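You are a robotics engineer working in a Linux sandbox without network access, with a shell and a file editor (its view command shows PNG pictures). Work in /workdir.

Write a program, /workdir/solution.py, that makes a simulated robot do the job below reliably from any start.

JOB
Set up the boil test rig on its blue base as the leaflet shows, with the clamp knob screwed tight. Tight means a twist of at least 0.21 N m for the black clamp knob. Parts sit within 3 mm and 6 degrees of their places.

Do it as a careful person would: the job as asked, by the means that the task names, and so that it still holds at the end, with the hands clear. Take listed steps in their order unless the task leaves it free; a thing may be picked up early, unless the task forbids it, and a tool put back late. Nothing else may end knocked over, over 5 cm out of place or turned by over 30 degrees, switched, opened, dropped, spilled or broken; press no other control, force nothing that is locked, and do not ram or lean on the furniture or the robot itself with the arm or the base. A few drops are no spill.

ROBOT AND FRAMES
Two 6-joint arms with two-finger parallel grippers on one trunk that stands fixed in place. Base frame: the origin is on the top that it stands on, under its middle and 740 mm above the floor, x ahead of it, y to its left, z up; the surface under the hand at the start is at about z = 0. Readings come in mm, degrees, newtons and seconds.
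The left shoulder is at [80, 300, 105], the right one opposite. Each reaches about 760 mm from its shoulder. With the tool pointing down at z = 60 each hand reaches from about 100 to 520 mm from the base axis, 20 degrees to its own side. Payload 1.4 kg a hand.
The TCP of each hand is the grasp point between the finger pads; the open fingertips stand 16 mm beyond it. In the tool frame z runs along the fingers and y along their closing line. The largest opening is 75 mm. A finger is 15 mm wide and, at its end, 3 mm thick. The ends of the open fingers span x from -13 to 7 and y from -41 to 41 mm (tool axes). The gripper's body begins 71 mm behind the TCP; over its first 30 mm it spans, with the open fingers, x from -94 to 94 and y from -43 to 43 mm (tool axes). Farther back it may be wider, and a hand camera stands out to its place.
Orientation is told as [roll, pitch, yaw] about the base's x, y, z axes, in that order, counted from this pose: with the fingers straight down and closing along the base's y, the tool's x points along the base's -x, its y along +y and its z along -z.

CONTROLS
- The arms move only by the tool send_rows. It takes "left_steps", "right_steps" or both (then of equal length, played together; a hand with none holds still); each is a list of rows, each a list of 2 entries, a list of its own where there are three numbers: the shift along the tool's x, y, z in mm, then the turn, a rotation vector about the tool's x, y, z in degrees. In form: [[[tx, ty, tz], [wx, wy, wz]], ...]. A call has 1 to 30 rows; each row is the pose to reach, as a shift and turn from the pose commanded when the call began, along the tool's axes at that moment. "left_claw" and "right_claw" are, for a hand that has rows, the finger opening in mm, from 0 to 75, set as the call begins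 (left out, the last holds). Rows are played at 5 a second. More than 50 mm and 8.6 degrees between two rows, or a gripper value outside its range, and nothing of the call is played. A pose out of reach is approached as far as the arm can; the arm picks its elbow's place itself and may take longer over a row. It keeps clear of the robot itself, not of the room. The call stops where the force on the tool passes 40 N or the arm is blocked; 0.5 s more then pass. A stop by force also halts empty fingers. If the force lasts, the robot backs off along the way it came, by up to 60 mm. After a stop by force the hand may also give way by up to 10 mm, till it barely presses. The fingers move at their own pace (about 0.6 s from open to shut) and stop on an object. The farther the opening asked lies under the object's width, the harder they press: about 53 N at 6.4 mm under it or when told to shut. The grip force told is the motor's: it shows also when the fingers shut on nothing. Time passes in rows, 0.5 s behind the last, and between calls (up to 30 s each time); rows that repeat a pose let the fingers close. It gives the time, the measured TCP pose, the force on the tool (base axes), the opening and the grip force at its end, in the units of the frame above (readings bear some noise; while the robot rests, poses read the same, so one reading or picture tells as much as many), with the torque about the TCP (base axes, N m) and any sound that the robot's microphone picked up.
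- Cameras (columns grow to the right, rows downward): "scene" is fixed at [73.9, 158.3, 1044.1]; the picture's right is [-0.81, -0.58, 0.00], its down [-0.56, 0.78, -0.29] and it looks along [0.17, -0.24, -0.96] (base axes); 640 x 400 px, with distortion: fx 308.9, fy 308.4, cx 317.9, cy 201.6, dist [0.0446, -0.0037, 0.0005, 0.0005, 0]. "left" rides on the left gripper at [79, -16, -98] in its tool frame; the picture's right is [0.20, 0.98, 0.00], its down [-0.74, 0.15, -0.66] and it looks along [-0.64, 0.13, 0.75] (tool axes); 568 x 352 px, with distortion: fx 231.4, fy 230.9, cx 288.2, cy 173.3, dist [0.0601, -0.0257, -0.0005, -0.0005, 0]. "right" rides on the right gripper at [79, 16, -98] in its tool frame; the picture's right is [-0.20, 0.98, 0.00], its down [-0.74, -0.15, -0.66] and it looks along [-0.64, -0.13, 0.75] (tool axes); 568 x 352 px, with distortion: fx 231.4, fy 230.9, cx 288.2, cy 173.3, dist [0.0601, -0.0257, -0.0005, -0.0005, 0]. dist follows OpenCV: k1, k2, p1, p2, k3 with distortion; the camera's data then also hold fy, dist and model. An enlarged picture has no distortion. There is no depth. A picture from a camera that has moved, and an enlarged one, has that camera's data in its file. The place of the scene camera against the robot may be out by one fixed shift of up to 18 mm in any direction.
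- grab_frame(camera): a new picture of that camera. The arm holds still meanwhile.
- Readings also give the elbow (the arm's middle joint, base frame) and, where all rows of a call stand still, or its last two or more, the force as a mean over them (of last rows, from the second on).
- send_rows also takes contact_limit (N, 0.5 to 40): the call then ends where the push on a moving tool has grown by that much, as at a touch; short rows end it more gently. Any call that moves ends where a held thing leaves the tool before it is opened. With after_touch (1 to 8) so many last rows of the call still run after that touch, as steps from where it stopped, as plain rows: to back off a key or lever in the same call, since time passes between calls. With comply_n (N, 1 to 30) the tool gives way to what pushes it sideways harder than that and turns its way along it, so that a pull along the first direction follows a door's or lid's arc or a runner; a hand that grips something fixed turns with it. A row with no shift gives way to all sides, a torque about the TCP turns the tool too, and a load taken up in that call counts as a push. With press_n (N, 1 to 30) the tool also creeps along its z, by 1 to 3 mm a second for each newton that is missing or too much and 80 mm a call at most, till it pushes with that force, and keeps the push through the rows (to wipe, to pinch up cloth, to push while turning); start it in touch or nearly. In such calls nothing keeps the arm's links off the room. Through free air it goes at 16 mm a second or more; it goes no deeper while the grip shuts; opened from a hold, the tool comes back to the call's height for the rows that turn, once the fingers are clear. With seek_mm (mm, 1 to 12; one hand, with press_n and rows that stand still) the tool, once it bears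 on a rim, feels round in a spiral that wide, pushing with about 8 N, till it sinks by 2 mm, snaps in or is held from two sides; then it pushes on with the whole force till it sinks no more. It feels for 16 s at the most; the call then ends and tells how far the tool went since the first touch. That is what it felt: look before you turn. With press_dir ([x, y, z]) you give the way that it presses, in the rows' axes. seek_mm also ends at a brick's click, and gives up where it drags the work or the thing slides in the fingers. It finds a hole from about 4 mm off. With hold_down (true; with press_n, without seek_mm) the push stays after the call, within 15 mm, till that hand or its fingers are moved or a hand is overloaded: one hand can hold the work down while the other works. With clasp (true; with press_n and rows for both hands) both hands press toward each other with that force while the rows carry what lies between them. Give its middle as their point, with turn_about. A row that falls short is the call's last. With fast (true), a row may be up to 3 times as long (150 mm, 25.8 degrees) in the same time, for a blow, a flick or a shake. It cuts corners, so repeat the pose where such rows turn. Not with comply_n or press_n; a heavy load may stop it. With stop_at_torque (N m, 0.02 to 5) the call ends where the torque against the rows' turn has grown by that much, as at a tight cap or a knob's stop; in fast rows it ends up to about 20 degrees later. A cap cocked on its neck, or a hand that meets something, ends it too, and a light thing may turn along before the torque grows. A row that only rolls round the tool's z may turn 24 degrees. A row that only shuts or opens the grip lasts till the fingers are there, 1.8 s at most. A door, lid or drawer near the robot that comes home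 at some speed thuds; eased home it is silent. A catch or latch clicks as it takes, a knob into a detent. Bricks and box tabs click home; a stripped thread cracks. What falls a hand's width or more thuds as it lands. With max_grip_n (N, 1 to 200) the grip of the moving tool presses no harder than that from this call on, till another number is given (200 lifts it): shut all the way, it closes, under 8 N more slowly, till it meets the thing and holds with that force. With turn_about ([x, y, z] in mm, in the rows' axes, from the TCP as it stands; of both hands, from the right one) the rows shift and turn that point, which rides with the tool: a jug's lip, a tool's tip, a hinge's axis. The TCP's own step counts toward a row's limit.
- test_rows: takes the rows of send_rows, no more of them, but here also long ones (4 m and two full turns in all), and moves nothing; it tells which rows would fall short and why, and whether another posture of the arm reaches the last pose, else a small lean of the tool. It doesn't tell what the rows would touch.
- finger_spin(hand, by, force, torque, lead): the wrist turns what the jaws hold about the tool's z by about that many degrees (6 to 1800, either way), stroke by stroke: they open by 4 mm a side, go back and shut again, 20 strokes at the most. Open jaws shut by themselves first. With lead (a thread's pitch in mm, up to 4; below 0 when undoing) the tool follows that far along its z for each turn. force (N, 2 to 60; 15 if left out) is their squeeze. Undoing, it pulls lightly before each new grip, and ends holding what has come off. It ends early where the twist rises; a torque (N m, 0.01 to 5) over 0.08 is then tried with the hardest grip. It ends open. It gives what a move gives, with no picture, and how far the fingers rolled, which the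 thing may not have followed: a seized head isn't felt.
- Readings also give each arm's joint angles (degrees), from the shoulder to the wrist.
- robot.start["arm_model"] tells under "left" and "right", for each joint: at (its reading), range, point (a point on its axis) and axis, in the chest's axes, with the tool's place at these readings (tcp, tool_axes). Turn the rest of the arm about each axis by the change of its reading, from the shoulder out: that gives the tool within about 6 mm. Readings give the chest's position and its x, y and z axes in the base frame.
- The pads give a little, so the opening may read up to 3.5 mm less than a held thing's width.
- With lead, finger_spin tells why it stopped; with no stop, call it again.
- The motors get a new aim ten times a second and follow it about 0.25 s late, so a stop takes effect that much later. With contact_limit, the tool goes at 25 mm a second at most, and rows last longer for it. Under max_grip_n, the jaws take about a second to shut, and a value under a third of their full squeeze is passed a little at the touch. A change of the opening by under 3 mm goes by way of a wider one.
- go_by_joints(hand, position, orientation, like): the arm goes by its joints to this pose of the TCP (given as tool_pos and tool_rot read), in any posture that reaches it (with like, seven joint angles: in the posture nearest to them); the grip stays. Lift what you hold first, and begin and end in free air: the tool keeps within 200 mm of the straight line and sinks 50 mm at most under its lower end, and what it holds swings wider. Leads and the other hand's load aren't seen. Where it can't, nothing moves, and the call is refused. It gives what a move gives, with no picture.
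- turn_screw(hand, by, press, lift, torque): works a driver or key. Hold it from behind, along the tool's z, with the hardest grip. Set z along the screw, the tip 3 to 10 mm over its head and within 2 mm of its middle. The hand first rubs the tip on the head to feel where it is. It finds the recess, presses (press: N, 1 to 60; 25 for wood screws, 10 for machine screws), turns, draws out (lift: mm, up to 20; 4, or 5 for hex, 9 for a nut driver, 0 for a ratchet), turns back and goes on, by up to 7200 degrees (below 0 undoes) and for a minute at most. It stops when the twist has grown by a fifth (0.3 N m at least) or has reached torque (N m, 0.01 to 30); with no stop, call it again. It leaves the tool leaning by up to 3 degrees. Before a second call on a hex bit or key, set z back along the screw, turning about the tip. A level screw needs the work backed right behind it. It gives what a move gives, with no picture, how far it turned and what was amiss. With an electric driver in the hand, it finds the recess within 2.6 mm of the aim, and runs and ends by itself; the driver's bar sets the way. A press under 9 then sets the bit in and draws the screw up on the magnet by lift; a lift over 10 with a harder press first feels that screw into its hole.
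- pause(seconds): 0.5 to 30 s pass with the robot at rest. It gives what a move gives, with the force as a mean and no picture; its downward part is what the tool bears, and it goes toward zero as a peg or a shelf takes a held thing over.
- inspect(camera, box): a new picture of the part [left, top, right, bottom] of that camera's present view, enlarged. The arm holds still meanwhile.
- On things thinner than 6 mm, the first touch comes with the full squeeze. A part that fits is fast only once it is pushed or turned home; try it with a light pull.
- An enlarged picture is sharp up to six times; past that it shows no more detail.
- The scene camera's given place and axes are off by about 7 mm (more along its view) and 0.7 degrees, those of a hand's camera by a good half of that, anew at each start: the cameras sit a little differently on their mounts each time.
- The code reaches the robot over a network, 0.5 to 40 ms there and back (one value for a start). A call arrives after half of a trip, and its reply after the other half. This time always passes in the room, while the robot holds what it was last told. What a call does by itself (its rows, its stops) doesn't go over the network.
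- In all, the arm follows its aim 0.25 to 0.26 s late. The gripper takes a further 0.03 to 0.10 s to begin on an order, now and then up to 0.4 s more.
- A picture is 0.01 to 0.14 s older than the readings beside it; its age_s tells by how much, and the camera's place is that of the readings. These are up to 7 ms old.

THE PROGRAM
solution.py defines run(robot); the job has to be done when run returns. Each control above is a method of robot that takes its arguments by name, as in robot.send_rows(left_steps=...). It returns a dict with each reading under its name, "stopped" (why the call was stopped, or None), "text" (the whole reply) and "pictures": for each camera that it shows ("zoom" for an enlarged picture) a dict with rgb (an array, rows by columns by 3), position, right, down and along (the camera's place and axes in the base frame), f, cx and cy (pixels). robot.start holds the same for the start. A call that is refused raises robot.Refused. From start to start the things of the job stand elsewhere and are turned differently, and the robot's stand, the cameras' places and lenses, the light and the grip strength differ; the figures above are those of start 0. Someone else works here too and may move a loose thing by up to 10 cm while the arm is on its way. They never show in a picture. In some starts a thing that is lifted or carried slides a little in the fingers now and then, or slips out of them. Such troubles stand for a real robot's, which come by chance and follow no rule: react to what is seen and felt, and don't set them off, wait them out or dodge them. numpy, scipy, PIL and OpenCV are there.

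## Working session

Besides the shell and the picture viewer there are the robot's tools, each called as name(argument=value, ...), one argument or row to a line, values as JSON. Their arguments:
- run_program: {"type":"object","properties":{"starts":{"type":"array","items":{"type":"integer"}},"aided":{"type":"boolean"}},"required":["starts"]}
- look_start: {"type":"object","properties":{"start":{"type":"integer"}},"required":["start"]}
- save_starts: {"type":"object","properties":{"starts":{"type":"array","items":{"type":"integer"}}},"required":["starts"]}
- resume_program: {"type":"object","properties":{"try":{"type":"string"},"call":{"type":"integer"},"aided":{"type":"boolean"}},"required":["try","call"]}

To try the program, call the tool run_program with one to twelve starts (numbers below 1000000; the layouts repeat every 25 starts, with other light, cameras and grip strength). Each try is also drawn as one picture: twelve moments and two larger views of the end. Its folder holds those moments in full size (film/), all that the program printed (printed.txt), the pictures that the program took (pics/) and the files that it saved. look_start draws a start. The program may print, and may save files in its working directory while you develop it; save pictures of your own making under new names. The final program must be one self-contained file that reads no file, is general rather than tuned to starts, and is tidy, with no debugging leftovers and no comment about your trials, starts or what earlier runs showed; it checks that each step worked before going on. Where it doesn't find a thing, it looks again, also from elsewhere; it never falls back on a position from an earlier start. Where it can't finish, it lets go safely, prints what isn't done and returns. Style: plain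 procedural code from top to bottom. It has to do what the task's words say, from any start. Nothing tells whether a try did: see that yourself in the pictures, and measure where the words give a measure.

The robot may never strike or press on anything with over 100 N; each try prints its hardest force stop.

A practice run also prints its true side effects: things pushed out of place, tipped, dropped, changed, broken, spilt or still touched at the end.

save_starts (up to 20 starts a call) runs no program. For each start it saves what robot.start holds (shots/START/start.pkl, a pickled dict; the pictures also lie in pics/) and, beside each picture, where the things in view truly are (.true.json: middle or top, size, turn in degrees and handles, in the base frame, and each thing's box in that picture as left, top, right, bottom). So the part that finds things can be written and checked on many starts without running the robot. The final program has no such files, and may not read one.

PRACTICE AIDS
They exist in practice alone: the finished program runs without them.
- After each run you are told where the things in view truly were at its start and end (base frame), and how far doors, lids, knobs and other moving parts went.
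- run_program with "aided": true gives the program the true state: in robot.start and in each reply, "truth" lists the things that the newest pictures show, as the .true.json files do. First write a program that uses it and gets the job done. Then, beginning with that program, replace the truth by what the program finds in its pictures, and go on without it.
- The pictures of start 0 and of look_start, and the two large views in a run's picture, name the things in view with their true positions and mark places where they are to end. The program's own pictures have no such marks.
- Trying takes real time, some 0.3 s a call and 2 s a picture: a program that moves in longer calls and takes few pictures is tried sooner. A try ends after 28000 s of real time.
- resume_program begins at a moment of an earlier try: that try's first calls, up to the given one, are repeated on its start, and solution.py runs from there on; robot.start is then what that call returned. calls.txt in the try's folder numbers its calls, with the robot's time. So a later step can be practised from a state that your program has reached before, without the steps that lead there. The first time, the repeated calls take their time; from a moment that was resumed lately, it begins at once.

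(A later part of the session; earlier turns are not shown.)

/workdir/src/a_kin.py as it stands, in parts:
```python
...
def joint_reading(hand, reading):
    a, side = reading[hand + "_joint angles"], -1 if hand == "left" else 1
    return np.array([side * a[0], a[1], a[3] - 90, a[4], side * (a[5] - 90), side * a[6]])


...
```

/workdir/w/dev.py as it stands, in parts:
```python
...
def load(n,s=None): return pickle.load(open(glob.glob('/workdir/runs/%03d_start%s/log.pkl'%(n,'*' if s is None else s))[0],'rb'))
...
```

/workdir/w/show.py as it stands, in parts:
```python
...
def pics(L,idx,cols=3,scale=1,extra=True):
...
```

```bash
cd /workdir/w && cat dev.py; cat ../runs/027_start5/printed.txt; python - <<'E'
exec(open('show.py').read())
L=load(27,5)
tw=[e for e in L if e['tag']=='twist']
s=''
for e in tw:
    if e['angle']<=15 or (e['angle']==45 and len(s)>0 and s[-1]=='|'): pass
    s+='%d:%.2f/%.2f '%(e['angle'],e['felt'],e['net'])
    if e['angle']>=105: s+='\n'
print(s)
print([ (i,e['kind']) for i,e in enumerate(L) if e['tag']=='grip'], len(L))
E
```

```text
import sys,glob,pickle,time,os
for _f in sorted(glob.glob('/workdir/src/[a-y]_*.py')): exec(compile(open(_f).read(),_f,'exec'))
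np.set_printoptions(precision=2,suppress=True,linewidth=200)
def load(n,s=None): return pickle.load(open(glob.glob('/workdir/runs/%03d_start%s/log.pkl'%(n,'*' if s is None else s))[0],'rb'))
def shot(e):
    c,p=list(e['pictures'].items())[0]; p=dict(p); p['rgb']=cv2.imdecode(p['rgb'],1); return p
def campose(p): return pose(p['position'],Rotation.from_matrix(np.array([p['right'],p['down'],p['along']]).T).as_matrix())
def sheet(ims,cols,name='/workdir/w/a.png',size=None):
    size=size or (ims[0].shape[1],ims[0].shape[0])
    ims=[cv2.resize(i,size,interpolation=cv2.INTER_AREA) if (i.shape[1],i.shape[0])!=size else i for i in ims]
    while len(ims)%cols: ims.append(np.zeros_like(ims[0]))
    cv2.imwrite(name,np.vstack([np.hstack(ims[i:i+cols]) for i in range(0,len(ims),cols)])[...,::-1])
def gam(im,g=0.6): return (255*(im/255.)**g).astype(np.uint8)
def overlay(pic,items,scale=1,count=900,g=0.7,blockers=(),text=None,im=None):
    if im is None: im=cv2.resize(gam(pic['rgb'],g),None,fx=scale,fy=scale,interpolation=cv2.INTER_CUBIC)
    for k,(m,T) in enumerate(items):
        P,_,o,_=visible_edges(pic,m,T,count,blockers)
        for u,oo in zip((project(pic,apply(T,P))+0.5)*scale-0.5,o):
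            x,y=int(round(u[0])),int(round(u[1])); im[y,x]=[(255,0,255),(0,255,0),(255,255,0),(0,255,255)][k%4] 
    if text: cv2.putText(im,text,(3,14),0,0.45,(255,255,255),1)
    return im
def edge_samples(shape,eye,count,sharp=0.85):
    front=(shape["N"]@eye>shape["D"])[shape["sides"]]; outline=front[:,0]!=front[:,1]
    use=np.flatnonzero(outline|(front[:,0]&shape["fold"]))
    a,b=shape["V"][shape["ends"][use]].transpose(1,0,2)
    length=np.linalg.norm(np.cross(b-a,unit(a-eye)),axis=1)+1e-9; total=np.cumsum(length)
    spots=(np.arange(count)+0.5)*total[-1]/count; k=np.searchsorted(total,spots); t=(total[k]-spots)/length[k]
    P=b[k]-t[:,None]*(b-a)[k]; seen=~hidden(shape,eye,P)
    return shape['ends'][use][k][seen],t[seen],P[seen],unit(b-a)[k][seen]
def fit_shape(build,par,free,views,reach=(6,4,3,2,1.5,1.5),count=900,sig=1.5,pp=None):
    """views: list of [T_cam_obj,[pics],blockers]; par dict; updates in place"""
    p0=dict(par)
    for px in reach:
        m=build(par); dV=[]
        for k in free: dV.append((build({**par,k:par[k]+0.01})['V']-m['V'])/0.01)
        dV=np.array(dV); n=len(free); D=[]
        for v in views:
            T=v[0]; rows=[]
            for pic in v[1]:
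                e,t,P,W=edge_samples(m,inverse(T)[:3,3],count); keep=in_frame(pic,apply(T,P))
                for o,To in (v[2] if len(v)>2 else []):
                    b=inverse(To); keep&=~hidden(o,b[:3,3],apply(b@T,P))
                if keep.sum()<5: continue
                e,t,P,W=e[keep],t[keep],P[keep],W[keep]
                uv,ac,al=edge_normals(pic,T,P,W); J=motion_rows(pic,T,P,ac,m['middle'])
                dP=dV[:,e[:,1]]*(1-t)[None,:,None]+dV[:,e[:,0]]*t[None,:,None]
                rows.append((J,np.einsum('kni,ni->nk',dP,J[:,:3]),*edge_candidates(pic,uv,ac,al,math.ceil(max(1.5*px,4)))))
            D.append([np.concatenate(x) for x in zip(*rows)] if rows else None)
        x=np.zeros(n+6*len(views))
        for sp in px*np.array([.8,.8,.65,.5,.5,.5]):
            H=np.eye(len(x))*1e-2; g=np.zeros(len(x)); H[:n,:n]=np.eye(n)/sig**2; g[:n]=-(np.array([par[k]-p0[k] for k in free])+x[:n])/sig**2
            for i,d in enumerate(D):
                if d is None: continue
                idx=np.r_[0:n,n+6*i:n+6*i+6]; J=np.hstack([d[1],d[0]])
                miss,tr=match(d[2],d[3],J@x[idx],sp); w=tr/(3*max(sp,1)**2)
                H[np.ix_(idx,idx)]+=J.T@(J*w[:,None]); g[idx]+=J.T@(w*miss)
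                if pp is not None: H[np.ix_(idx[n:],idx[n:])]+=pp; g[idx[n:]]-=pp@x[idx[n:]]
            x+=np.linalg.solve(H,g)
        for i,k in enumerate(free): par[k]+=x[i]
        for i,v in enumerate(views): v[0]=v[0]@nudge(x[n+6*i:n+6*i+6],m['middle'])
    sd=np.sqrt(np.diag(np.linalg.inv(H)))
    print(' '.join('%s=%.2f(%.2f)'%(k,par[k],s) for k,s in zip(free,sd)))
def swing(pic,T,mid,duv):
    v=apply(T,mid); w=v+np.r_[duv*v[2]/pic['f'],0]; ax=np.cross(unit(v),unit(w))
    return pose(R=turn(np.degrees(ax)))@T
def rough(pic,m,T,px=70,sights=None,prior=None,most=3,shrink=3,reach=(16,10,5,2.5)):
    best=None
    for sc,d in best_shifts(pic,m,T,px,shrink,most):
        r=fit_pose(m,swing(pic,T,m['middle'],d),sights or [(pic,np.eye(4),[])],held_by(15,4) if prior is None else prior,reach)
        if best is None or r[1]>best[1]: best=r
    return best
def joints_of(hand, reading):
    a = reading[hand + "_joint angles"]; m = {'left':-1,'right':1}[hand]
    return np.array([m * a[0], a[1], a[3] - 90, a[4], m * (a[5] - 90), m * a[6]])
def unpack(e):
    p=e['pic']; pic=picture_of(dict(rgb=cv2.imdecode(p['jpg'],1),f=p['f'],cx=p['centre'][0],cy=p['centre'][1]))
    pic.update(pose=p['pose'],joints=p['joints'],hand=p['hand'],grippers=[(gripper_mesh(a['opening']),a['tool']) for a in e['state']['arms'].values()])
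    return pic
class Fake:
    """kinematic stand-in"""
    def __init__(s,n):
        s.start=pickle.load(open(f'/workdir/shots/{n}/start.pkl','rb')); s.r={k:v for k,v in s.start.items() if k!='pictures'}; s.calls=0
    def send_rows(s,**k):
        for h in HANDS:
            if h+'_steps' in k:
                T0=tool_reading(h,s.r); prev=T0; assert len(k[h+'_steps'])<=30
                for t,w in k[h+'_steps']:
                    T=T0@pose(t,turn(w)); g=gap(prev,T); assert g[0]<50 and g[1]<8.6,g; prev=T
                s.r=dict(s.r); s.r[h+'_tool_pos']=T[:3,3]; s.r[h+'_tool_rot']=Rotation.from_matrix(T[:3,:3]@TOOL_DOWN).as_euler('xyz',degrees=True)
                q=solve_joints(FOOT[h],T); m=-1 if h=='left' else 1; s.r[h+'_joint angles']=[m*q[0],q[1],0,q[2]+90,q[3],m*q[4]+90,m*q[5]]
                if h+'_claw' in k: s.r[h+'_grip_width']=k[h+'_claw']
                s.r['time']+=0.2*len(k[h+'_steps'])+.55
        s.r['stopped']=None; return s.r
    def pause(s,seconds): s.r['time']+=seconds; return s.r
    def inspect(s,camera,box): return {'pictures':{'zoom':s.start['pictures'][camera]}}
def use(f): exec(open(f).read().split('\nif __name__')[0],globals())
import json
NAMES={'round heat tile':'heat tile','brass test burner':'burner','white wick roll':'wick','copper simmer ring':'simmer ring','black spacer':'spacer','red pot ring':'pot ring','small test pot':'pot','cork lid':'lid','orange probe bung':'bung','green probe arm':'probe arm','dial thermometer':'thermometer','draft screen':'draft screen','black clamp knob':'knob'}
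def truth(s):
    out={}
    for k in range(s%25,30,25):
      for f in glob.glob(f'/workdir/shots/{k}/pics/000_*.true.json'):
        for t in json.load(open(f))['things']:
            if t['name'] in NAMES and not any(o['name']==t['name'] and norm(np.subtract(o['centre'],t['centre']))<8 for o in out.values()): out[len(out)]=t
    return [dict(t,kind=NAMES[t['name']],centre=np.array(t['centre'])) for t in out.values()]
def mosaic(e):
    """one big picture from the tiles"""
    p=e['pic']; k=3; big=np.zeros((352*k,568*k,3),np.uint8); f=p['f']*k; c=(p['centre']+.5)*k-.5
    for t in e['tiles']:
        im=cv2.imdecode(t['jpg'],1); s=f/t['f']; M=np.array([[s,0,c[0]-s*t['centre'][0]],[0,s,c[1]-s*t['centre'][1]]])
        w=cv2.warpAffine(im,M,(568*k,352*k),flags=cv2.INTER_CUBIC,borderMode=cv2.BORDER_REPLICATE)
        m=cv2.dilate(cv2.warpAffine(np.ones(im.shape[:2],np.uint8),M,(568*k,352*k),flags=cv2.INTER_NEAREST),np.ones((3,3)))>0
        ref=cv2.resize(cv2.imdecode(p['jpg'],1),(568*k,352*k)); g=ref[m].mean(0)/w[m].mean(0)
        big[m]=np.clip(w[m]*g,0,255)
    return dict(rgb=big,f=f,centre=c)
def crop(big,box):
    l,t,r,b=np.array(box)*3.; s=568/(r-l)
    M=np.array([[s,0,-s*(l-.5)-.5],[0,s,-s*(t-.5)-.5]])
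    return dict(rgb=cv2.warpAffine(big['rgb'],M,(568,352),flags=cv2.INTER_CUBIC,borderMode=cv2.BORDER_REPLICATE),f=big['f']*s,cx=s*big['centre'][0]+M[0,2],cy=s*big['centre'][1]+M[1,2])
STARTS18=[0,2,5,9,10,11,12,14,16,18,21,23]
def job_at(s,e,known=True):
    """a job in the state of log entry e"""
    st=pickle.load(open(f'/workdir/shots/{s%25}/start.pkl','rb')); job=Record(reading=e['reading'],arms={},dice=np.random.default_rng(0))
    for h,a in e['state']['arms'].items():
        arm=Record(hand=h,error=a['error'],given_mount=a['given_mount'],load=None,hold=None); arm.foot=FOOT[h]; job.arms[h]=arm
    K={k.name:k for k in [BASE,LEAFLET]+PARTS}
    job.things=[Record(kind=K[n],pose=T,held=hd,seated=sd) for n,T,hd,sd in e['state']['things'] if T is not None]
    job.base,job.leaflet=job.things[:2]
    return job
PARTS=[st.kind for st in LEAFLET_STEPS]
K={k.name:k for k in [BASE,LEAFLET]+PARTS}
def emulate(job,e):
    """make look() cut its pictures from the mosaic of this log entry"""
    big=[]; wide=unpack(e); arm=job.arms[wide['hand']]; arm.lens={k:wide[k] for k in('f','centre','size')}; arm.bulge=0
    def inspect(camera,box):
        if box[2]-box[0]>560: return {'pictures':{'zoom':dict(rgb=wide['rgb'],f=wide['f'],cx=wide['centre'][0],cy=wide['centre'][1])}}
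        if not big: big.append(mosaic(e))
        return {'pictures':{'zoom':crop(big[0],box)}}
    job.robot=Record(inspect=inspect); return arm
def job_from(run,s,e=None,ck=None):
    """the job of a checkpoint of that run, put into the state of log entry e"""
    class U(pickle.Unpickler):
        def persistent_load(s,p): return None if p=='robot' else [] if p=='none' else K[p]
        def find_class(s,m,n): return Record if n=='SimpleNamespace' else super().find_class(m,n)
    job=U(open(sorted(glob.glob('/workdir/runs/%03d_start%s/ck_%s_*.pkl'%(run,s,'*' if ck is None else ck)))[0],'rb')).load()
    if e is not None:
        job.reading=e['reading']; job.things=[Record(kind=K[n],pose=T,held=hd,seated=sd) for n,T,hd,sd in e['state']['things']]
        job.base=job.things[0]; job.leaflet=job.things[1] if job.things[1].kind is LEAFLET else None
        for h,a in e['state']['arms'].items():
            arm=job.arms[h]; arm.barred=[]; arm.aim,arm.hold,arm.load=a['aim'],a['hold'],a['load'] and job.things[a['load']]
    return job
665 s knob right cost 0.7 direct True
   left -2.1/0 pressed 0.0 seen 0.67 1.00 off [ 0.04  0.37 -2.15] [ 0.5 -0.7]
694 s strokes of 105 right cost 4.5
   tight after 21 strokes, left -2.3 [0.11 0.2  0.2  0.25 0.36 0.28 0.26]
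1053 s thermometer right cost 1.7 direct True
   left -2.7/0 pressed 0.0 seen 0.69 0.59 off [-2.24 -2.32 -6.65] [ 1.3 -0.9]
1098 s draft screen left cost 2.7 direct True
   left -1.3/0 pressed 6.6 seen 0.87 0.80 off [-0.18 -0.35  0.29] [ 0.2 -0.7 -0.2]
1139 s draft screen right cost 2.3 direct True
  ! the draft screen stopped 11 mm short of its seat
  ! the draft screen stopped 15 mm short of its seat
  ! the draft screen stopped 6 mm short of its seat
  ! the draft screen stopped 5 mm short of its seat
  ! the draft screen stopped 5 mm short of its seat
GAVE UP the draft screen could not be put in place
45:0.05/-0.03 90:0.05/-0.03 105:0.07/-0.01 
45:0.07/-0.01 90:0.08/0.00 105:0.07/-0.01 
45:0.05/-0.02 90:0.08/0.00 105:0.12/0.05 
45:0.07/0.00 90:0.10/0.02 105:0.09/0.01 
45:0.09/0.02 90:0.12/0.03 105:0.09/0.01 
45:0.07/-0.01 90:0.09/0.01 105:0.09/0.01 
45:0.09/0.02 90:0.08/-0.00 105:0.10/0.02 
45:0.04/-0.03 90:0.05/-0.03 105:0.04/-0.05 
45:0.03/-0.04 90:0.09/0.01 105:0.10/0.02 
45:0.11/0.04 90:0.09/0.00 105:0.12/0.04 
15:0.09/0.01 30:0.10/0.02 45:0.07/0.00 60:0.09/0.01 75:0.08/-0.00 90:0.07/-0.01 105:0.09/0.00 
15:0.08/-0.00 30:0.03/-0.05 45:0.06/-0.01 60:0.04/-0.04 75:0.07/-0.01 90:0.10/0.02 105:0.11/0.02 
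15:0.08/-0.00 30:0.08/0.00 45:0.07/-0.00 60:0.06/-0.02 75:0.09/0.01 90:0.12/0.04 105:0.06/-0.02 
15:0.06/-0.02 30:0.05/-0.03 45:0.08/0.01 60:0.09/0.01 75:0.05/-0.03 90:0.09/0.01 105:0.08/-0.01 
15:0.08/-0.00 30:0.04/-0.04 45:0.10/0.03 60:0.08/-0.00 75:0.06/-0.02 90:0.08/-0.00 105:0.09/0.01 
15:0.06/-0.01 30:0.08/-0.00 45:0.03/-0.04 60:0.03/-0.05 75:0.05/-0.03 90:0.12/0.03 105:0.11/0.02 
15:0.11/0.03 30:0.06/-0.02 45:0.08/0.01 60:0.07/-0.00 75:0.05/-0.02 90:0.12/0.04 105:0.08/-0.01 
15:0.09/0.01 30:0.07/-0.00 45:0.03/-0.05 60:0.05/-0.03 75:0.08/0.01 90:0.08/-0.01 105:0.13/0.04 
15:0.09/0.01 30:0.09/0.02 45:0.08/0.01 60:0.08/0.01 75:0.07/-0.00 90:0.07/-0.01 105:0.10/0.01 
15:0.09/0.01 30:0.08/0.00 45:0.04/-0.03 60:0.04/-0.04 75:0.11/0.04 90:0.09/0.00 105:0.07/-0.02 
15:0.09/0.01 30:0.05/-0.03 45:0.07/-0.00 60:0.10/0.03 75:0.15/0.08 90:0.19/0.11 105:0.29/0.20 
5:0.28/0.20 10:0.33/0.25 15:0.44/0.36 20:0.36/0.28 25:0.34/0.26 
[(18, 'knob'), (436, 'thermometer'), (513, 'draft screen'), (574, 'draft screen')] 721
```

```bash
cd /workdir/w && cat ../runs/026_start5/printed.txt | tail -30; cat ../runs/025_start5/printed.txt | tail -12; cat ../exp/e16.py; ls ../runs/027_start5 ../runs/026_start5; python show.py 27 5 d 555 721 | cut -c1-220
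```

```text
30.0 29.1 [0.11, 0.0, 0.06] [2.6, 1.3, -0.1] 30.9  
32.5 31.3 [0.09, 0.24, 0.07] [3.8, 1.1, 0.8] 30.3  
35.0 33.8 [0.14, 0.05, 0.05] [3.7, 1.5, 0.2] 30.3  
37.5 36.6 [0.12, -0.03, 0.05] [4.0, 0.4, 0.4] 30.3  
40.0 38.8 [0.05, -0.05, 0.07] [2.5, 1.2, 0.4] 30.3  
42.5 41.3 [-0.01, 0.14, 0.06] [2.9, -0.7, -0.1] 30.3  
45.0 43.9 [0.08, 0.11, 0.11] [2.5, -0.9, -1.2] 30.3  
47.5 46.1 [0.08, 0.13, 0.13] [2.6, -1.0, -1.1] 30.3  
50.0 48.9 [0.07, 0.24, 0.13] [2.8, -0.2, 0.9] 30.3  
52.5 51.7 [0.16, 0.39, 0.1] [3.5, -1.9, 1.4] 30.3  
55.0 53.9 [0.09, 0.17, 0.19] [3.1, -2.0, 0.1] 30.3  
57.5 56.1 [0.17, 0.11, 0.15] [3.1, -1.6, -0.2] 30.3  
60.0 58.8 [0.14, 0.09, 0.13] [3.5, -1.3, -0.3] 30.3  
62.5 61.6 [0.27, 0.4, 0.27] [4.1, -2.2, -0.2] 30.3  
65.0 63.6 [0.1, 0.22, 0.18] [3.5, -1.4, 0.4] 30.3  
67.5 66.0 [0.11, 0.2, 0.23] [2.4, -2.3, 0.7] 30.2  
70.0 68.2 [0.11, 0.2, 0.23] [3.3, -2.4, -0.1] 30.2  
72.5 71.0 [0.29, 0.27, 0.34] [4.0, -2.9, 0.9] 30.2  
75.0 73.4 [0.28, 0.25, 0.35] [3.4, -3.4, 0.7] 30.2  
77.5 75.7 [0.18, 0.34, 0.31] [3.9, -3.2, -0.5] 30.2  
80.0 78.1 [0.25, 0.37, 0.39] [4.2, -3.5, 0.8] 30.2  
82.5 80.4 [0.22, 0.34, 0.39] [5.3, -2.6, -0.7] 30.2  
85.0 82.4 [0.36, 0.35, 0.53] [3.1, -4.8, 0.0] 30.3  
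87.5 84.8 [0.04, 0.16, 0.42] [2.1, -3.0, -0.2] 30.3  
90.0 87.0 [-0.03, 0.22, 0.47] [2.2, -3.1, -0.4] 30.3  
92.5 89.6 [0.22, 0.31, 0.57] [3.3, -4.6, -0.3] 30.3  
95.0 91.9 [0.01, 0.24, 0.53] [2.7, -2.5, -0.2] 30.3  
97.5 94.0 [-0.14, 0.31, 0.52] [4.7, -0.9, 0.2] 30.3  
  STOP 1041.5 ['set_claw', 'run2', 'run'] None
[0.02, 0.0, 0.02] 94.1
start 690 yaw 180 p [0. 0. 0.] F [2.0, 1.7, 1.8] M [-0.07, 0.0, 0.0]  
first 694 yaw 105 p [0.8  0.23 2.11] F [-0.5, -1.4, -1.6] M [0.03, 0.0, 0.06]  
0 z 199.9 199.7 tilt 0.7 sh 0.65 turn 706 yaw 106 p [-0.68 -0.58 -3.05] F [0.5, -1.2, -0.6] M [-0.06, 0.07, 0.07]  
5 z 198.2 199.0 tilt 0.5 sh 0.69 turn 759 yaw 106 p [ 0.06 -0.34 -4.83] F [0.3, -0.1, -0.3] M [-0.15, -0.02, 0.1]  
10 z 197.3 197.5 tilt 0.4 sh 0.68 turn 813 yaw 106 p [ 0.08  0.27 -7.2 ] F [0.9, -1.4, -4.7] M [-0.15, 0.01, 0.08]  
15 z 195.9 196.0 tilt 0.3 sh 0.69 turn 867 yaw 105 p [ 1.02  0.42 -7.5 ] F [0.8, -2.4, 0.1] M [0.0, 0.04, 0.01]  
20 z 194.8 194.3 tilt 0.7 sh 0.67 turn 920 yaw 105 p [-0.77 -0.32 -8.68] F [-0.2, -1.6, -0.9] M [0.01, -0.1, 0.08]  
25 z 193.3 192.6 tilt 0.2 sh 0.67 turn 973 yaw 105 p [  0.82   1.14 -10.96] F [0.5, -1.8, 0.9] M [0.15, -0.03, 0.03]  
  STOP 1007.3 ['follow', 'twist', 'screw'] None
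28 z 192.7 192.6 tilt 0.4 sh 0.70 turn 1007 yaw 145 p [  1.51  -0.3  -11.68] F [0.5, 0.0, -0.3] M [0.1, 0.1, -0.04] stopped in row 9 (right hand): the torque grew by the amount asked; the commanded pose is now the measured one 
  STOP 1017.3 ['follow', 'twist', 'screw'] None
29 z 193.1 192.6 tilt 0.4 sh 0.71 turn 1017 yaw 172 p [  1.26   0.59 -10.94] F [-1.2, -1.3, -1.9] M [0.05, 0.09, -0.1] stopped in row 4 (right hand): the torque grew by the amount asked; the commanded pose is now the measured one 
def twist(job, arm, tool, axis, angle, pace, **options):
    count = math.ceil(abs(angle) / pace)
    return follow(job, arm, [turned(tool, Z * angle * (k + 1) / count, axis) for k in range(count)], **options)

def run2(robot):
    job=restore(robot,CK); job.reading=robot.start; job.stopped=None
    for a in job.arms.values(): a.barred=[]; a.aim=read_joints(job,a)
    arm=job.arms['right']; K=pickle.load(open('/workdir/w/knob.pkl','rb')); axis=K[:3,3]
    play(job,arm,np.array([arm.aim]*2),0,max_grip_n=200); start=tool_pose(job,arm); out=[]
    a0=arm.aim.copy(); r0=read_joints(job,arm)
    for ang in np.r_[5:25:5,25:100:2.5]:
        q=as_read(arm,solve_joints(arm.foot,turned(start,-Z*ang,axis))[None])[0]
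        play(job,arm,np.array([q+a0-r0]*3)); r=job.reading
        print(ang,'%.1f'%wrap(bearing(start[:3,1])-bearing(tool_pose(job,arm)[:3,1])),r['right_torque'],r['right_wrist_force'],r['right_grip_width'],job.stopped or '',[x for x in r['text'].split('\n') if x.startswith('heard')] or '')
        if r['right_torque'][2]>2: break
    set_claw(job,arm,45); print(job.reading['right_torque'],'%.1f'%wrap(bearing(start[:3,1])-bearing(tool_pose(job,arm)[:3,1])))
CK='/workdir/runs/024_start5/ck_11_608.pkl'
../runs/026_start5:
calls.txt
film
film.png
log.pkl
printed.txt
solution.py

../runs/027_start5:
calls.txt
ck_11_608.pkl
ck_12_872.pkl
ck_13_922.pkl
ck_14_963.pkl
film
film.png
log.pkl
pics
printed.txt
solution.py
556 seated n=554 kind=draft screen share=0.87 in_view=0.8 rel=[[ 0.    1.    0.01 54.82]
 [-1.    0.    0.   21.65]
 [ 0.   -0.01  1.   59.29]
 [ 0.    0.    0.    1.  ]]
557 1139.4 follow/glide l 2 p [367.4 119.9 140.7] F [0.4, 0.0, -0.1] w 8.1 0.0  
558 1143.4 travel/go_home l 17 p [257.2 400.9 265.9] F [0.5, -0.2, -0.1] w 8.1 0.1  
559 1147.8 travel/take r 19 p [423.7 214.  132. ] F [-1.4, -1.6, -0.2] w 15.3 0.1  
561 take n=560 kind=draft screen rise=28 share=0.7 in_view=0.63 moved=[ 0.13 -0.67 -0.61  0.04  0.54 -0.13]
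562 1148.9 follow/glide r 2 p [424.7 218.1 114.7] F [0.6, 0.1, 1.1] w 15.3 0.1  
564 take n=563 kind=draft screen rise=17 share=0.76 in_view=0.74 moved=[-3.01  2.28  0.37  0.   -0.12 -0.15]
565 1149.9 follow/glide r 2 p [421.4 214.   95.8] F [3.3, 2.2, -0.3] w 15.3 0.1  
567 take n=566 kind=draft screen rise=11 share=0.67 in_view=0.93 moved=[-2.   -0.18  0.43 -0.08  0.01 -0.02]
568 1150.8 follow/glide r 1 p [423.3 214.6 101.9] F [1.6, 1.5, 0.9] w 15.3 0.0  
569 1151.6 follow/glide r 1 p [423.9 213.3  96.2] F [-1.8, -2.3, -1.0] w 15.3 0.0  
570 1152.3 follow/glide r 1 p [421.3 213.6  91. ] F [1.2, 0.7, 0.5] w 15.3 0.0  
571 1153.0 follow/glide r 1 p [424.7 212.4  90.4] F [-4.1, -2.2, -0.5] w 15.3 0.1  
572 1153.8 follow/glide r 1 p [422.9 214.   88.8] F [-1.5, -2.3, 0.2] w 15.3 0.2  
573 1154.7 set_claw/take r 2 p [423.  214.3  89.1] F [-0.4, -1.3, 1.4] w 0.9 52.8  
574 grip kind=draft screen width=2 opening=0.9 off=[-1.87 -0.27  0.1  -0.07 -0.22 -0.16]
575 1156.0 follow/glide r 4 p [424.  217.2 134.3] F [-2.7, -2.5, -0.6] w 0.9 53.4  
577 hold n=576 kind=draft screen share=0.71 in_view=0.89 moved=[ 1.41  0.74  0.6   0.06  0.16 -0.1 ]
578 1161.7 travel/seat r 24 p [271.2 166.9 140.7] F [0.3, -1.9, -0.6] w 0.9 53.2  
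581 hold n=579 kind=draft screen share=0.76 in_view=0.89 moved=[ 0.13  0.   -0.15 -0.    0.28 -0.05]
582 rig n=579 share=0.6 in_view=0.84 off=[-1.25 -0.28 -0.15]
583 1163.0 follow/glide r 2 p [269.6 165.6 130.3] F [-0.2, 2.0, -0.2] w 0.9 52.6  
586 hold n=584 kind=draft screen share=0.75 in_view=0.88 moved=[ 0.02 -0.02 -0.09 -0.05  0.11 -0.02]
587 rig n=584 share=0.61 in_view=0.87 off=[-0.75 -0.41  1.26]
588 1164.2 follow/glide r 1 p [270.7 165.  122.3] F [-1.1, 3.9, 0.1] w 0.9 52.7  
591 hold n=589 kind=draft screen share=0.78 in_view=0.89 moved=[-0.01 -0.04 -0.05 -0.03  0.12  0.01]
592 rig n=589 share=0.63 in_view=0.89 off=[-0.44 -0.5   2.03]
593 1165.3 follow/glide r 1 p [271.3 166.1 123.7] F [-0.8, 4.9, 1.2] w 0.9 52.9  
594 1166.0 follow/glide r 1 p [271.4 166.6 122. ] F [-0.6, -0.1, -0.7] w 0.9 53.1  
595 lower rise=17.0 off=[ 0.46  0.93 18.36] rot=[ 0.53 -0.44 -0.24] lead=3.49
596 1166.8 follow/glide r 1 p [271.3 165.9 118.3] F [0.0, 0.3, 0.3] w 0.9 52.6  
597 lower rise=14.5 off=[ 0.42  0.24 14.66] rot=[ 0.23 -0.4  -0.25] lead=2.87
598 1167.5 follow/glide r 1 p [271.4 166.3 118.4] F [-0.5, 0.5, -0.5] w 0.9 52.9  
599 lower rise=12.0 off=[ 0.46  0.65 14.73] rot=[ 0.42 -0.41 -0.29] lead=3.86
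600 1168.2 follow/glide r 1 p [272.  165.6 115. ] F [0.3, -2.3, -1.9] w 0.9 52.9  
601 lower rise=9.5 off=[ 1.11 -0.06 11.35] rot=[ 0.58 -1.52 -0.31] lead=5.73
602 1169.3 follow/glide r 2 p [271.6 167.  140.9] F [-0.4, -3.6, -0.5] w 0.9 53.2  
604 hold n=603 kind=draft screen share=0.8 in_view=0.88 moved=[ 0.52  0.1   0.2   0.05 -0.45  0.11]
605 1170.7 travel/seat r 3 p [270.3 166.  139.1] F [0.1, -1.7, -2.1] w 0.9 53.3  
608 hold n=606 kind=draft screen share=0.75 in_view=0.89 moved=[-0.05 -0.07 -0.19  0.05  0.18 -0.1 ]
609 rig n=606 share=0.61 in_view=0.86 off=[ 0.01 -0.96  1.41]
610 1172.1 follow/glide r 2 p [271.3 165.2 131.8] F [-0.3, 3.7, 0.8] w 0.9 53.2  
613 hold n=611 kind=draft screen share=0.75 in_view=0.88 moved=[ 0.14  0.01 -0.05 -0.05 -0.03 -0.  ]
614 rig n=611 share=0.61 in_view=0.87 off=[-0.54 -0.86  2.14]
615 1173.2 follow/glide r 1 p [270.1 165.6 127.6] F [-0.1, 3.4, 0.0] w 0.9 52.9  
618 hold n=616 kind=draft screen share=0.75 in_view=0.88 moved=[ 0.05  0.02 -0.06  0.02  0.09  0.04]
619 rig n=616 share=0.61 in_view=0.88 off=[-0.98 -0.77  1.92]
620 1174.3 follow/glide r 1 p [271.4 164.8 121.7] F [-0.6, 4.7, 0.6] w 0.9 53.0  
621 1175.1 follow/glide r 1 p [269.8 166.5 122.6] F [-0.4, 3.1, 0.4] w 0.9 52.6  
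622 lower rise=17.0 off=[-0.01  1.16 18.76] rot=[ 0.21 -0.41 -0.06] lead=1.8
623 1175.8 follow/glide r 1 p [269.7 163.9 118.7] F [-0.9, 4.0, 2.3] w 0.9 53.3  
624 lower rise=14.5 off=[-0.12 -1.46 14.87] rot=[ 0.17 -0.48 -0.19] lead=2.06
625 1176.6 follow/glide r 1 p [269.5 166.8 118.6] F [-0.4, -3.6, -0.1] w 0.9 52.8  
626 lower rise=12.0 off=[-0.35  1.45 14.77] rot=[ 0.76 -0.67 -0.06] lead=5.12
627 1177.8 follow/glide r 2 p [271.5 166.5 140.3] F [-0.1, -2.6, -1.4] w 0.9 52.7  
629 hold n=628 kind=draft screen share=0.79 in_view=0.88 moved=[ 0.36 -0.03 -0.03 -0.05 -0.09  0.01]
630 1179.1 travel/seat r 3 p [270.8 164.5 139.3] F [0.3, 4.4, 0.5] w 0.9 52.8  
633 hold n=631 kind=draft screen share=0.73 in_view=0.88 moved=[ 0.04 -0.11 -0.22 -0.07  0.23 -0.08]
634 rig n=631 share=0.6 in_view=0.86 off=[ 0.9  -1.1   1.69]
635 1180.5 follow/glide r 2 p [270.1 163.3 131.2] F [-0.3, 4.6, 1.4] w 0.9 52.4  
638 hold n=636 kind=draft screen share=0.74 in_view=0.88 moved=[-0.19  0.04 -0.24  0.05  0.15  0.03]
639 rig n=636 share=0.62 in_view=0.88 off=[ 0.65 -1.57  2.24]
640 1181.6 follow/glide r 1 p [271.4 165.  125.4] F [0.2, 4.3, -0.1] w 0.9 52.7  
643 hold n=641 kind=draft screen share=0.75 in_view=0.88 moved=[ 0.11  0.04 -0.    0.    0.05  0.01]
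644 rig n=641 share=0.6 in_view=0.88 off=[ 0.1  -1.31  1.79]
645 1182.7 follow/glide r 1 p [270.6 169.1 128.5] F [0.8, -5.2, -1.5] w 0.9 52.5  
646 1183.8 follow/glide r 2 p [271.9 163.7 121.2] F [0.3, -2.6, -0.5] w 0.9 53.1  
647 lower rise=17.0 off=[ 1.51 -1.24 17.19] rot=[ 0.01 -0.42  0.03] lead=-1.27
648 1184.5 follow/glide r 1 p [270.4 165.2 118.8] F [0.6, -3.8, -1.3] w 0.9 53.0  
649 lower rise=14.5 off=[-0.04  0.29 14.81] rot=[ 0.24 -0.38 -0.06] lead=0.3
650 1185.3 follow/glide r 1 p [270.4 165.3 116.2] F [-0.4, 1.7, 1.6] w 0.9 53.2  
651 lower rise=12.0 off=[-0.04  0.38 12.22] rot=[ 0.29 -0.34 -0.26] lead=0.7
652 1186.0 follow/glide r 1 p [271.  165.2 115.6] F [-0.1, 2.6, 1.9] w 0.9 52.4  
653 lower rise=9.5 off=[ 0.62  0.3  11.58] rot=[ 0.34 -0.63 -0.37] lead=0.45
654 1186.7 follow/glide r 1 p [271.9 164.9 112.9] F [-1.2, 4.0, 4.3] w 0.9 53.3  
655 lower rise=6.0 off=[1.5  0.03 8.94] rot=[ 0.18 -1.77 -0.5 ] lead=3.25
656 1187.7 follow/glide r 2 p [275.  165.3 109.7] F [-2.3, 3.5, 5.3] w 0.9 52.6  
657 lower rise=0.0 off=[4.55 0.44 5.77] rot=[ 0.55 -3.58 -0.84] lead=8.75
658 1189.1 follow/glide r 3 p [265.2 163.7 132.1] F [-1.2, -4.6, -2.5] w 0.9 53.1  
660 hold n=659 kind=draft screen share=0.79 in_view=0.88 moved=[-0.1   0.05  0.09  0.09  0.19  0.03]
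661 1190.6 travel/seat r 4 p [269.1 164.8 138.6] F [-0.1, -2.2, -2.9] w 0.9 53.2  
664 hold n=662 kind=draft screen share=0.73 in_view=0.88 moved=[ 0.27 -0.11  0.05 -0.11 -0.18 -0.06]
665 rig n=662 share=0.61 in_view=0.86 off=[-0.82 -0.22  1.41]
666 1191.9 follow/glide r 2 p [269.4 164.3 130. ] F [0.2, 4.5, -1.1] w 0.9 52.7  
669 hold n=667 kind=draft screen share=0.73 in_view=0.88 moved=[-0.1   0.03 -0.23  0.02  0.17  0.03]
670 rig n=667 share=0.6 in_view=0.88 off=[-0.82 -0.67  1.69]
671 1193.1 follow/glide r 1 p [269.7 167.5 130.4] F [0.8, 0.8, 0.6] w 0.9 53.1  
674 hold n=672 kind=draft screen share=0.77 in_view=0.88 moved=[ 0.28  0.06  0.05  0.07 -0.24  0.1 ]
675 rig n=672 share=0.6 in_view=0.88 off=[-0.74 -0.29  1.21]
676 1194.4 follow/glide r 2 p [267.9 165.9 119.5] F [-0.3, 3.9, 0.9] w 0.9 52.2  
677 1195.2 follow/glide r 1 p [270.5 166.7 121.6] F [-0.2, -0.5, -0.6] w 0.9 53.3  
678 lower rise=17.0 off=[ 1.22  0.71 18.18] rot=[ 0.47 -0.36 -0.23] lead=-0.45
679 1196.1 follow/glide r 1 p [268.8 166.5 116.9] F [0.4, -0.3, -1.3] w 0.9 53.2  
680 lower rise=14.5 off=[-0.48  0.49 13.47] rot=[ 0.17 -0.31 -0.03] lead=0.21
681 1196.8 follow/glide r 1 p [269.8 166.  116.7] F [0.0, 0.2, 1.2] w 0.9 52.7  
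682 lower rise=12.0 off=[ 0.56  0.06 13.32] rot=[ 0.06 -0.4  -0.16] lead=2.02
683 1197.6 follow/glide r 1 p [269.2 165.8 115.5] F [-0.9, 0.1, 0.8] w 0.9 53.0  
684 lower rise=9.5 off=[-0.11 -0.18 12.09] rot=[-0.06 -0.47 -0.13] lead=3.68
685 1198.5 follow/glide r 2 p [268.1 165.4 109.7] F [-3.0, 2.6, 2.9] w 0.9 52.7  
686 lower rise=6.0 off=[-1.14 -0.61  6.32] rot=[-0.45 -1.1   0.01] lead=3.81
687 1199.4 follow/glide r 2 p [268.3 165.2 108.5] F [-7.0, 1.9, 6.8] w 0.9 53.2  
688 lower rise=0.0 off=[-0.93 -0.74  5.11] rot=[-0.37 -1.98 -0.05] lead=8.3
689 1200.8 follow/glide r 3 p [273.9 167.3 136.6] F [0.2, -3.4, -1.7] w 0.9 52.5  
691 hold n=690 kind=draft screen share=0.8 in_view=0.88 moved=[ 0.36 -0.16  0.31 -0.07 -0.62 -0.12]
692 1202.1 travel/seat r 3 p [271.3 166.6 141.4] F [0.3, -3.1, -2.6] w 0.9 53.7  
695 hold n=693 kind=draft screen share=0.75 in_view=0.9 moved=[ 0.19  0.11 -0.08  0.11 -0.09  0.14]
696 rig n=693 share=0.61 in_view=0.84 off=[-0.79 -0.46  1.33]
697 1203.6 follow/glide r 2 p [268.8 168.  130.5] F [0.2, -2.0, -1.0] w 0.9 53.4  
700 hold n=698 kind=draft screen share=0.76 in_view=0.89 moved=[ 0.25  0.01  0.   -0.07 -0.27  0.06]
701 rig n=698 share=0.61 in_view=0.87 off=[-0.87 -0.47  1.05]
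702 1204.7 follow/glide r 1 p [268.3 164.5 123.8] F [0.5, 4.6, 1.3] w 0.9 53.5  
705 hold n=703 kind=draft screen share=0.76 in_view=0.89 moved=[-0.09 -0.09 -0.27 -0.    0.23 -0.07]
706 rig n=703 share=0.62 in_view=0.89 off=[-0.76 -0.07  1.91]
707 1205.9 follow/glide r 1 p [268.8 166.8 125.7] F [-0.3, 3.7, 0.9] w 0.9 53.5  
708 1206.6 follow/glide r 1 p [269.2 165.1 121. ] F [-1.1, 3.4, 1.0] w 0.9 52.6  
709 lower rise=17.0 off=[ 0.2  -1.12 16.33] rot=[-0.08 -0.18 -0.02] lead=-0.68
710 1207.4 follow/glide r 1 p [268.5 166.7 120.4] F [-1.0, 1.0, 0.0] w 0.9 53.1  
711 lower rise=14.5 off=[-0.42  0.46 15.74] rot=[ 0.04 -0.22  0.18] lead=1.5
712 1208.1 follow/glide r 1 p [269.4 166.5 117.4] F [-0.7, -3.1, -1.2] w 0.9 52.8  
713 lower rise=12.0 off=[ 0.48  0.29 12.73] rot=[-0.15 -0.21  0.13] lead=3.39
714 1208.8 follow/glide r 1 p [268.6 166.1 114.1] F [-0.6, 2.4, 1.2] w 0.9 53.1  
715 lower rise=9.5 off=[-0.4  -0.13  9.46] rot=[-0.45 -0.17  0.22] lead=2.75
716 1209.6 follow/glide r 1 p [268.  166.5 113. ] F [-0.1, 0.7, -0.4] w 0.9 52.9  
717 lower rise=6.0 off=[-0.98  0.31  8.35] rot=[-0.38 -0.26  0.25] lead=3.31
718 1210.5 follow/glide r 2 p [268.1 166.  109.2] F [-6.0, 2.6, 6.9] w 0.9 52.5  
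719 lower rise=0.0 off=[-0.9  -0.21  4.52] rot=[-0.67 -1.8   0.32] lead=7.39
720 1211.8 follow/glide r 3 p [272.  168.3 137.8] F [0.3, -5.2, -1.8] w 0.9 53.2  
```

```bash
cd /workdir/w && python - <<'E'
exec(open('show.py').read())
L=load(27,5)
pics(L,[564,591,592,590,707-1,705],cols=2,scale=1.4)
for i in (594,596,598,600,652,654,656):
    e=L[i]; print(e['aims'][-1], joint_reading('right',e['reading']), e['aims'][-1]-joint_reading('right',e['reading']))
E
```

```text
[ 81.93  43.73 -36.83  63.73  60.55  70.17] [ 81.8  43.7 -36.9  64.5  59.7  69.8] [ 0.13  0.03  0.07 -0.77  0.85  0.37]
[ 81.97  43.61 -35.94  63.24  60.54  70.07] [ 81.8  43.7 -36.1  64.   59.7  69.8] [ 0.17 -0.09  0.16 -0.76  0.84  0.27]
[ 82.01  43.35 -35.17  62.64  60.54  69.96] [ 81.8  43.7 -36.1  63.9  59.7  69.9] [ 0.21 -0.35  0.93 -1.26  0.84  0.06]
[ 82.06  43.17 -33.71  61.52  60.55  69.88] [ 82.   43.  -33.5  61.6  60.8  69.8] [ 0.06  0.17 -0.21 -0.08 -0.25  0.08]
[ 82.04  43.62 -34.77  63.31  60.33  70.22] [ 81.9  43.5 -35.   63.3  60.   70.1] [0.14 0.12 0.23 0.01 0.33 0.12]
[ 82.06  43.51 -33.32  61.97  60.34  70.27] [ 82.1  43.5 -33.8  62.2  61.2  70.2] [-0.04  0.01  0.48 -0.23 -0.86  0.07]
[ 82.09  43.43 -31.14  59.9   60.35  70.36] [ 82.2  43.3 -31.7  59.7  63.   70.2] [-0.11  0.13  0.56  0.2  -2.65  0.16]
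```

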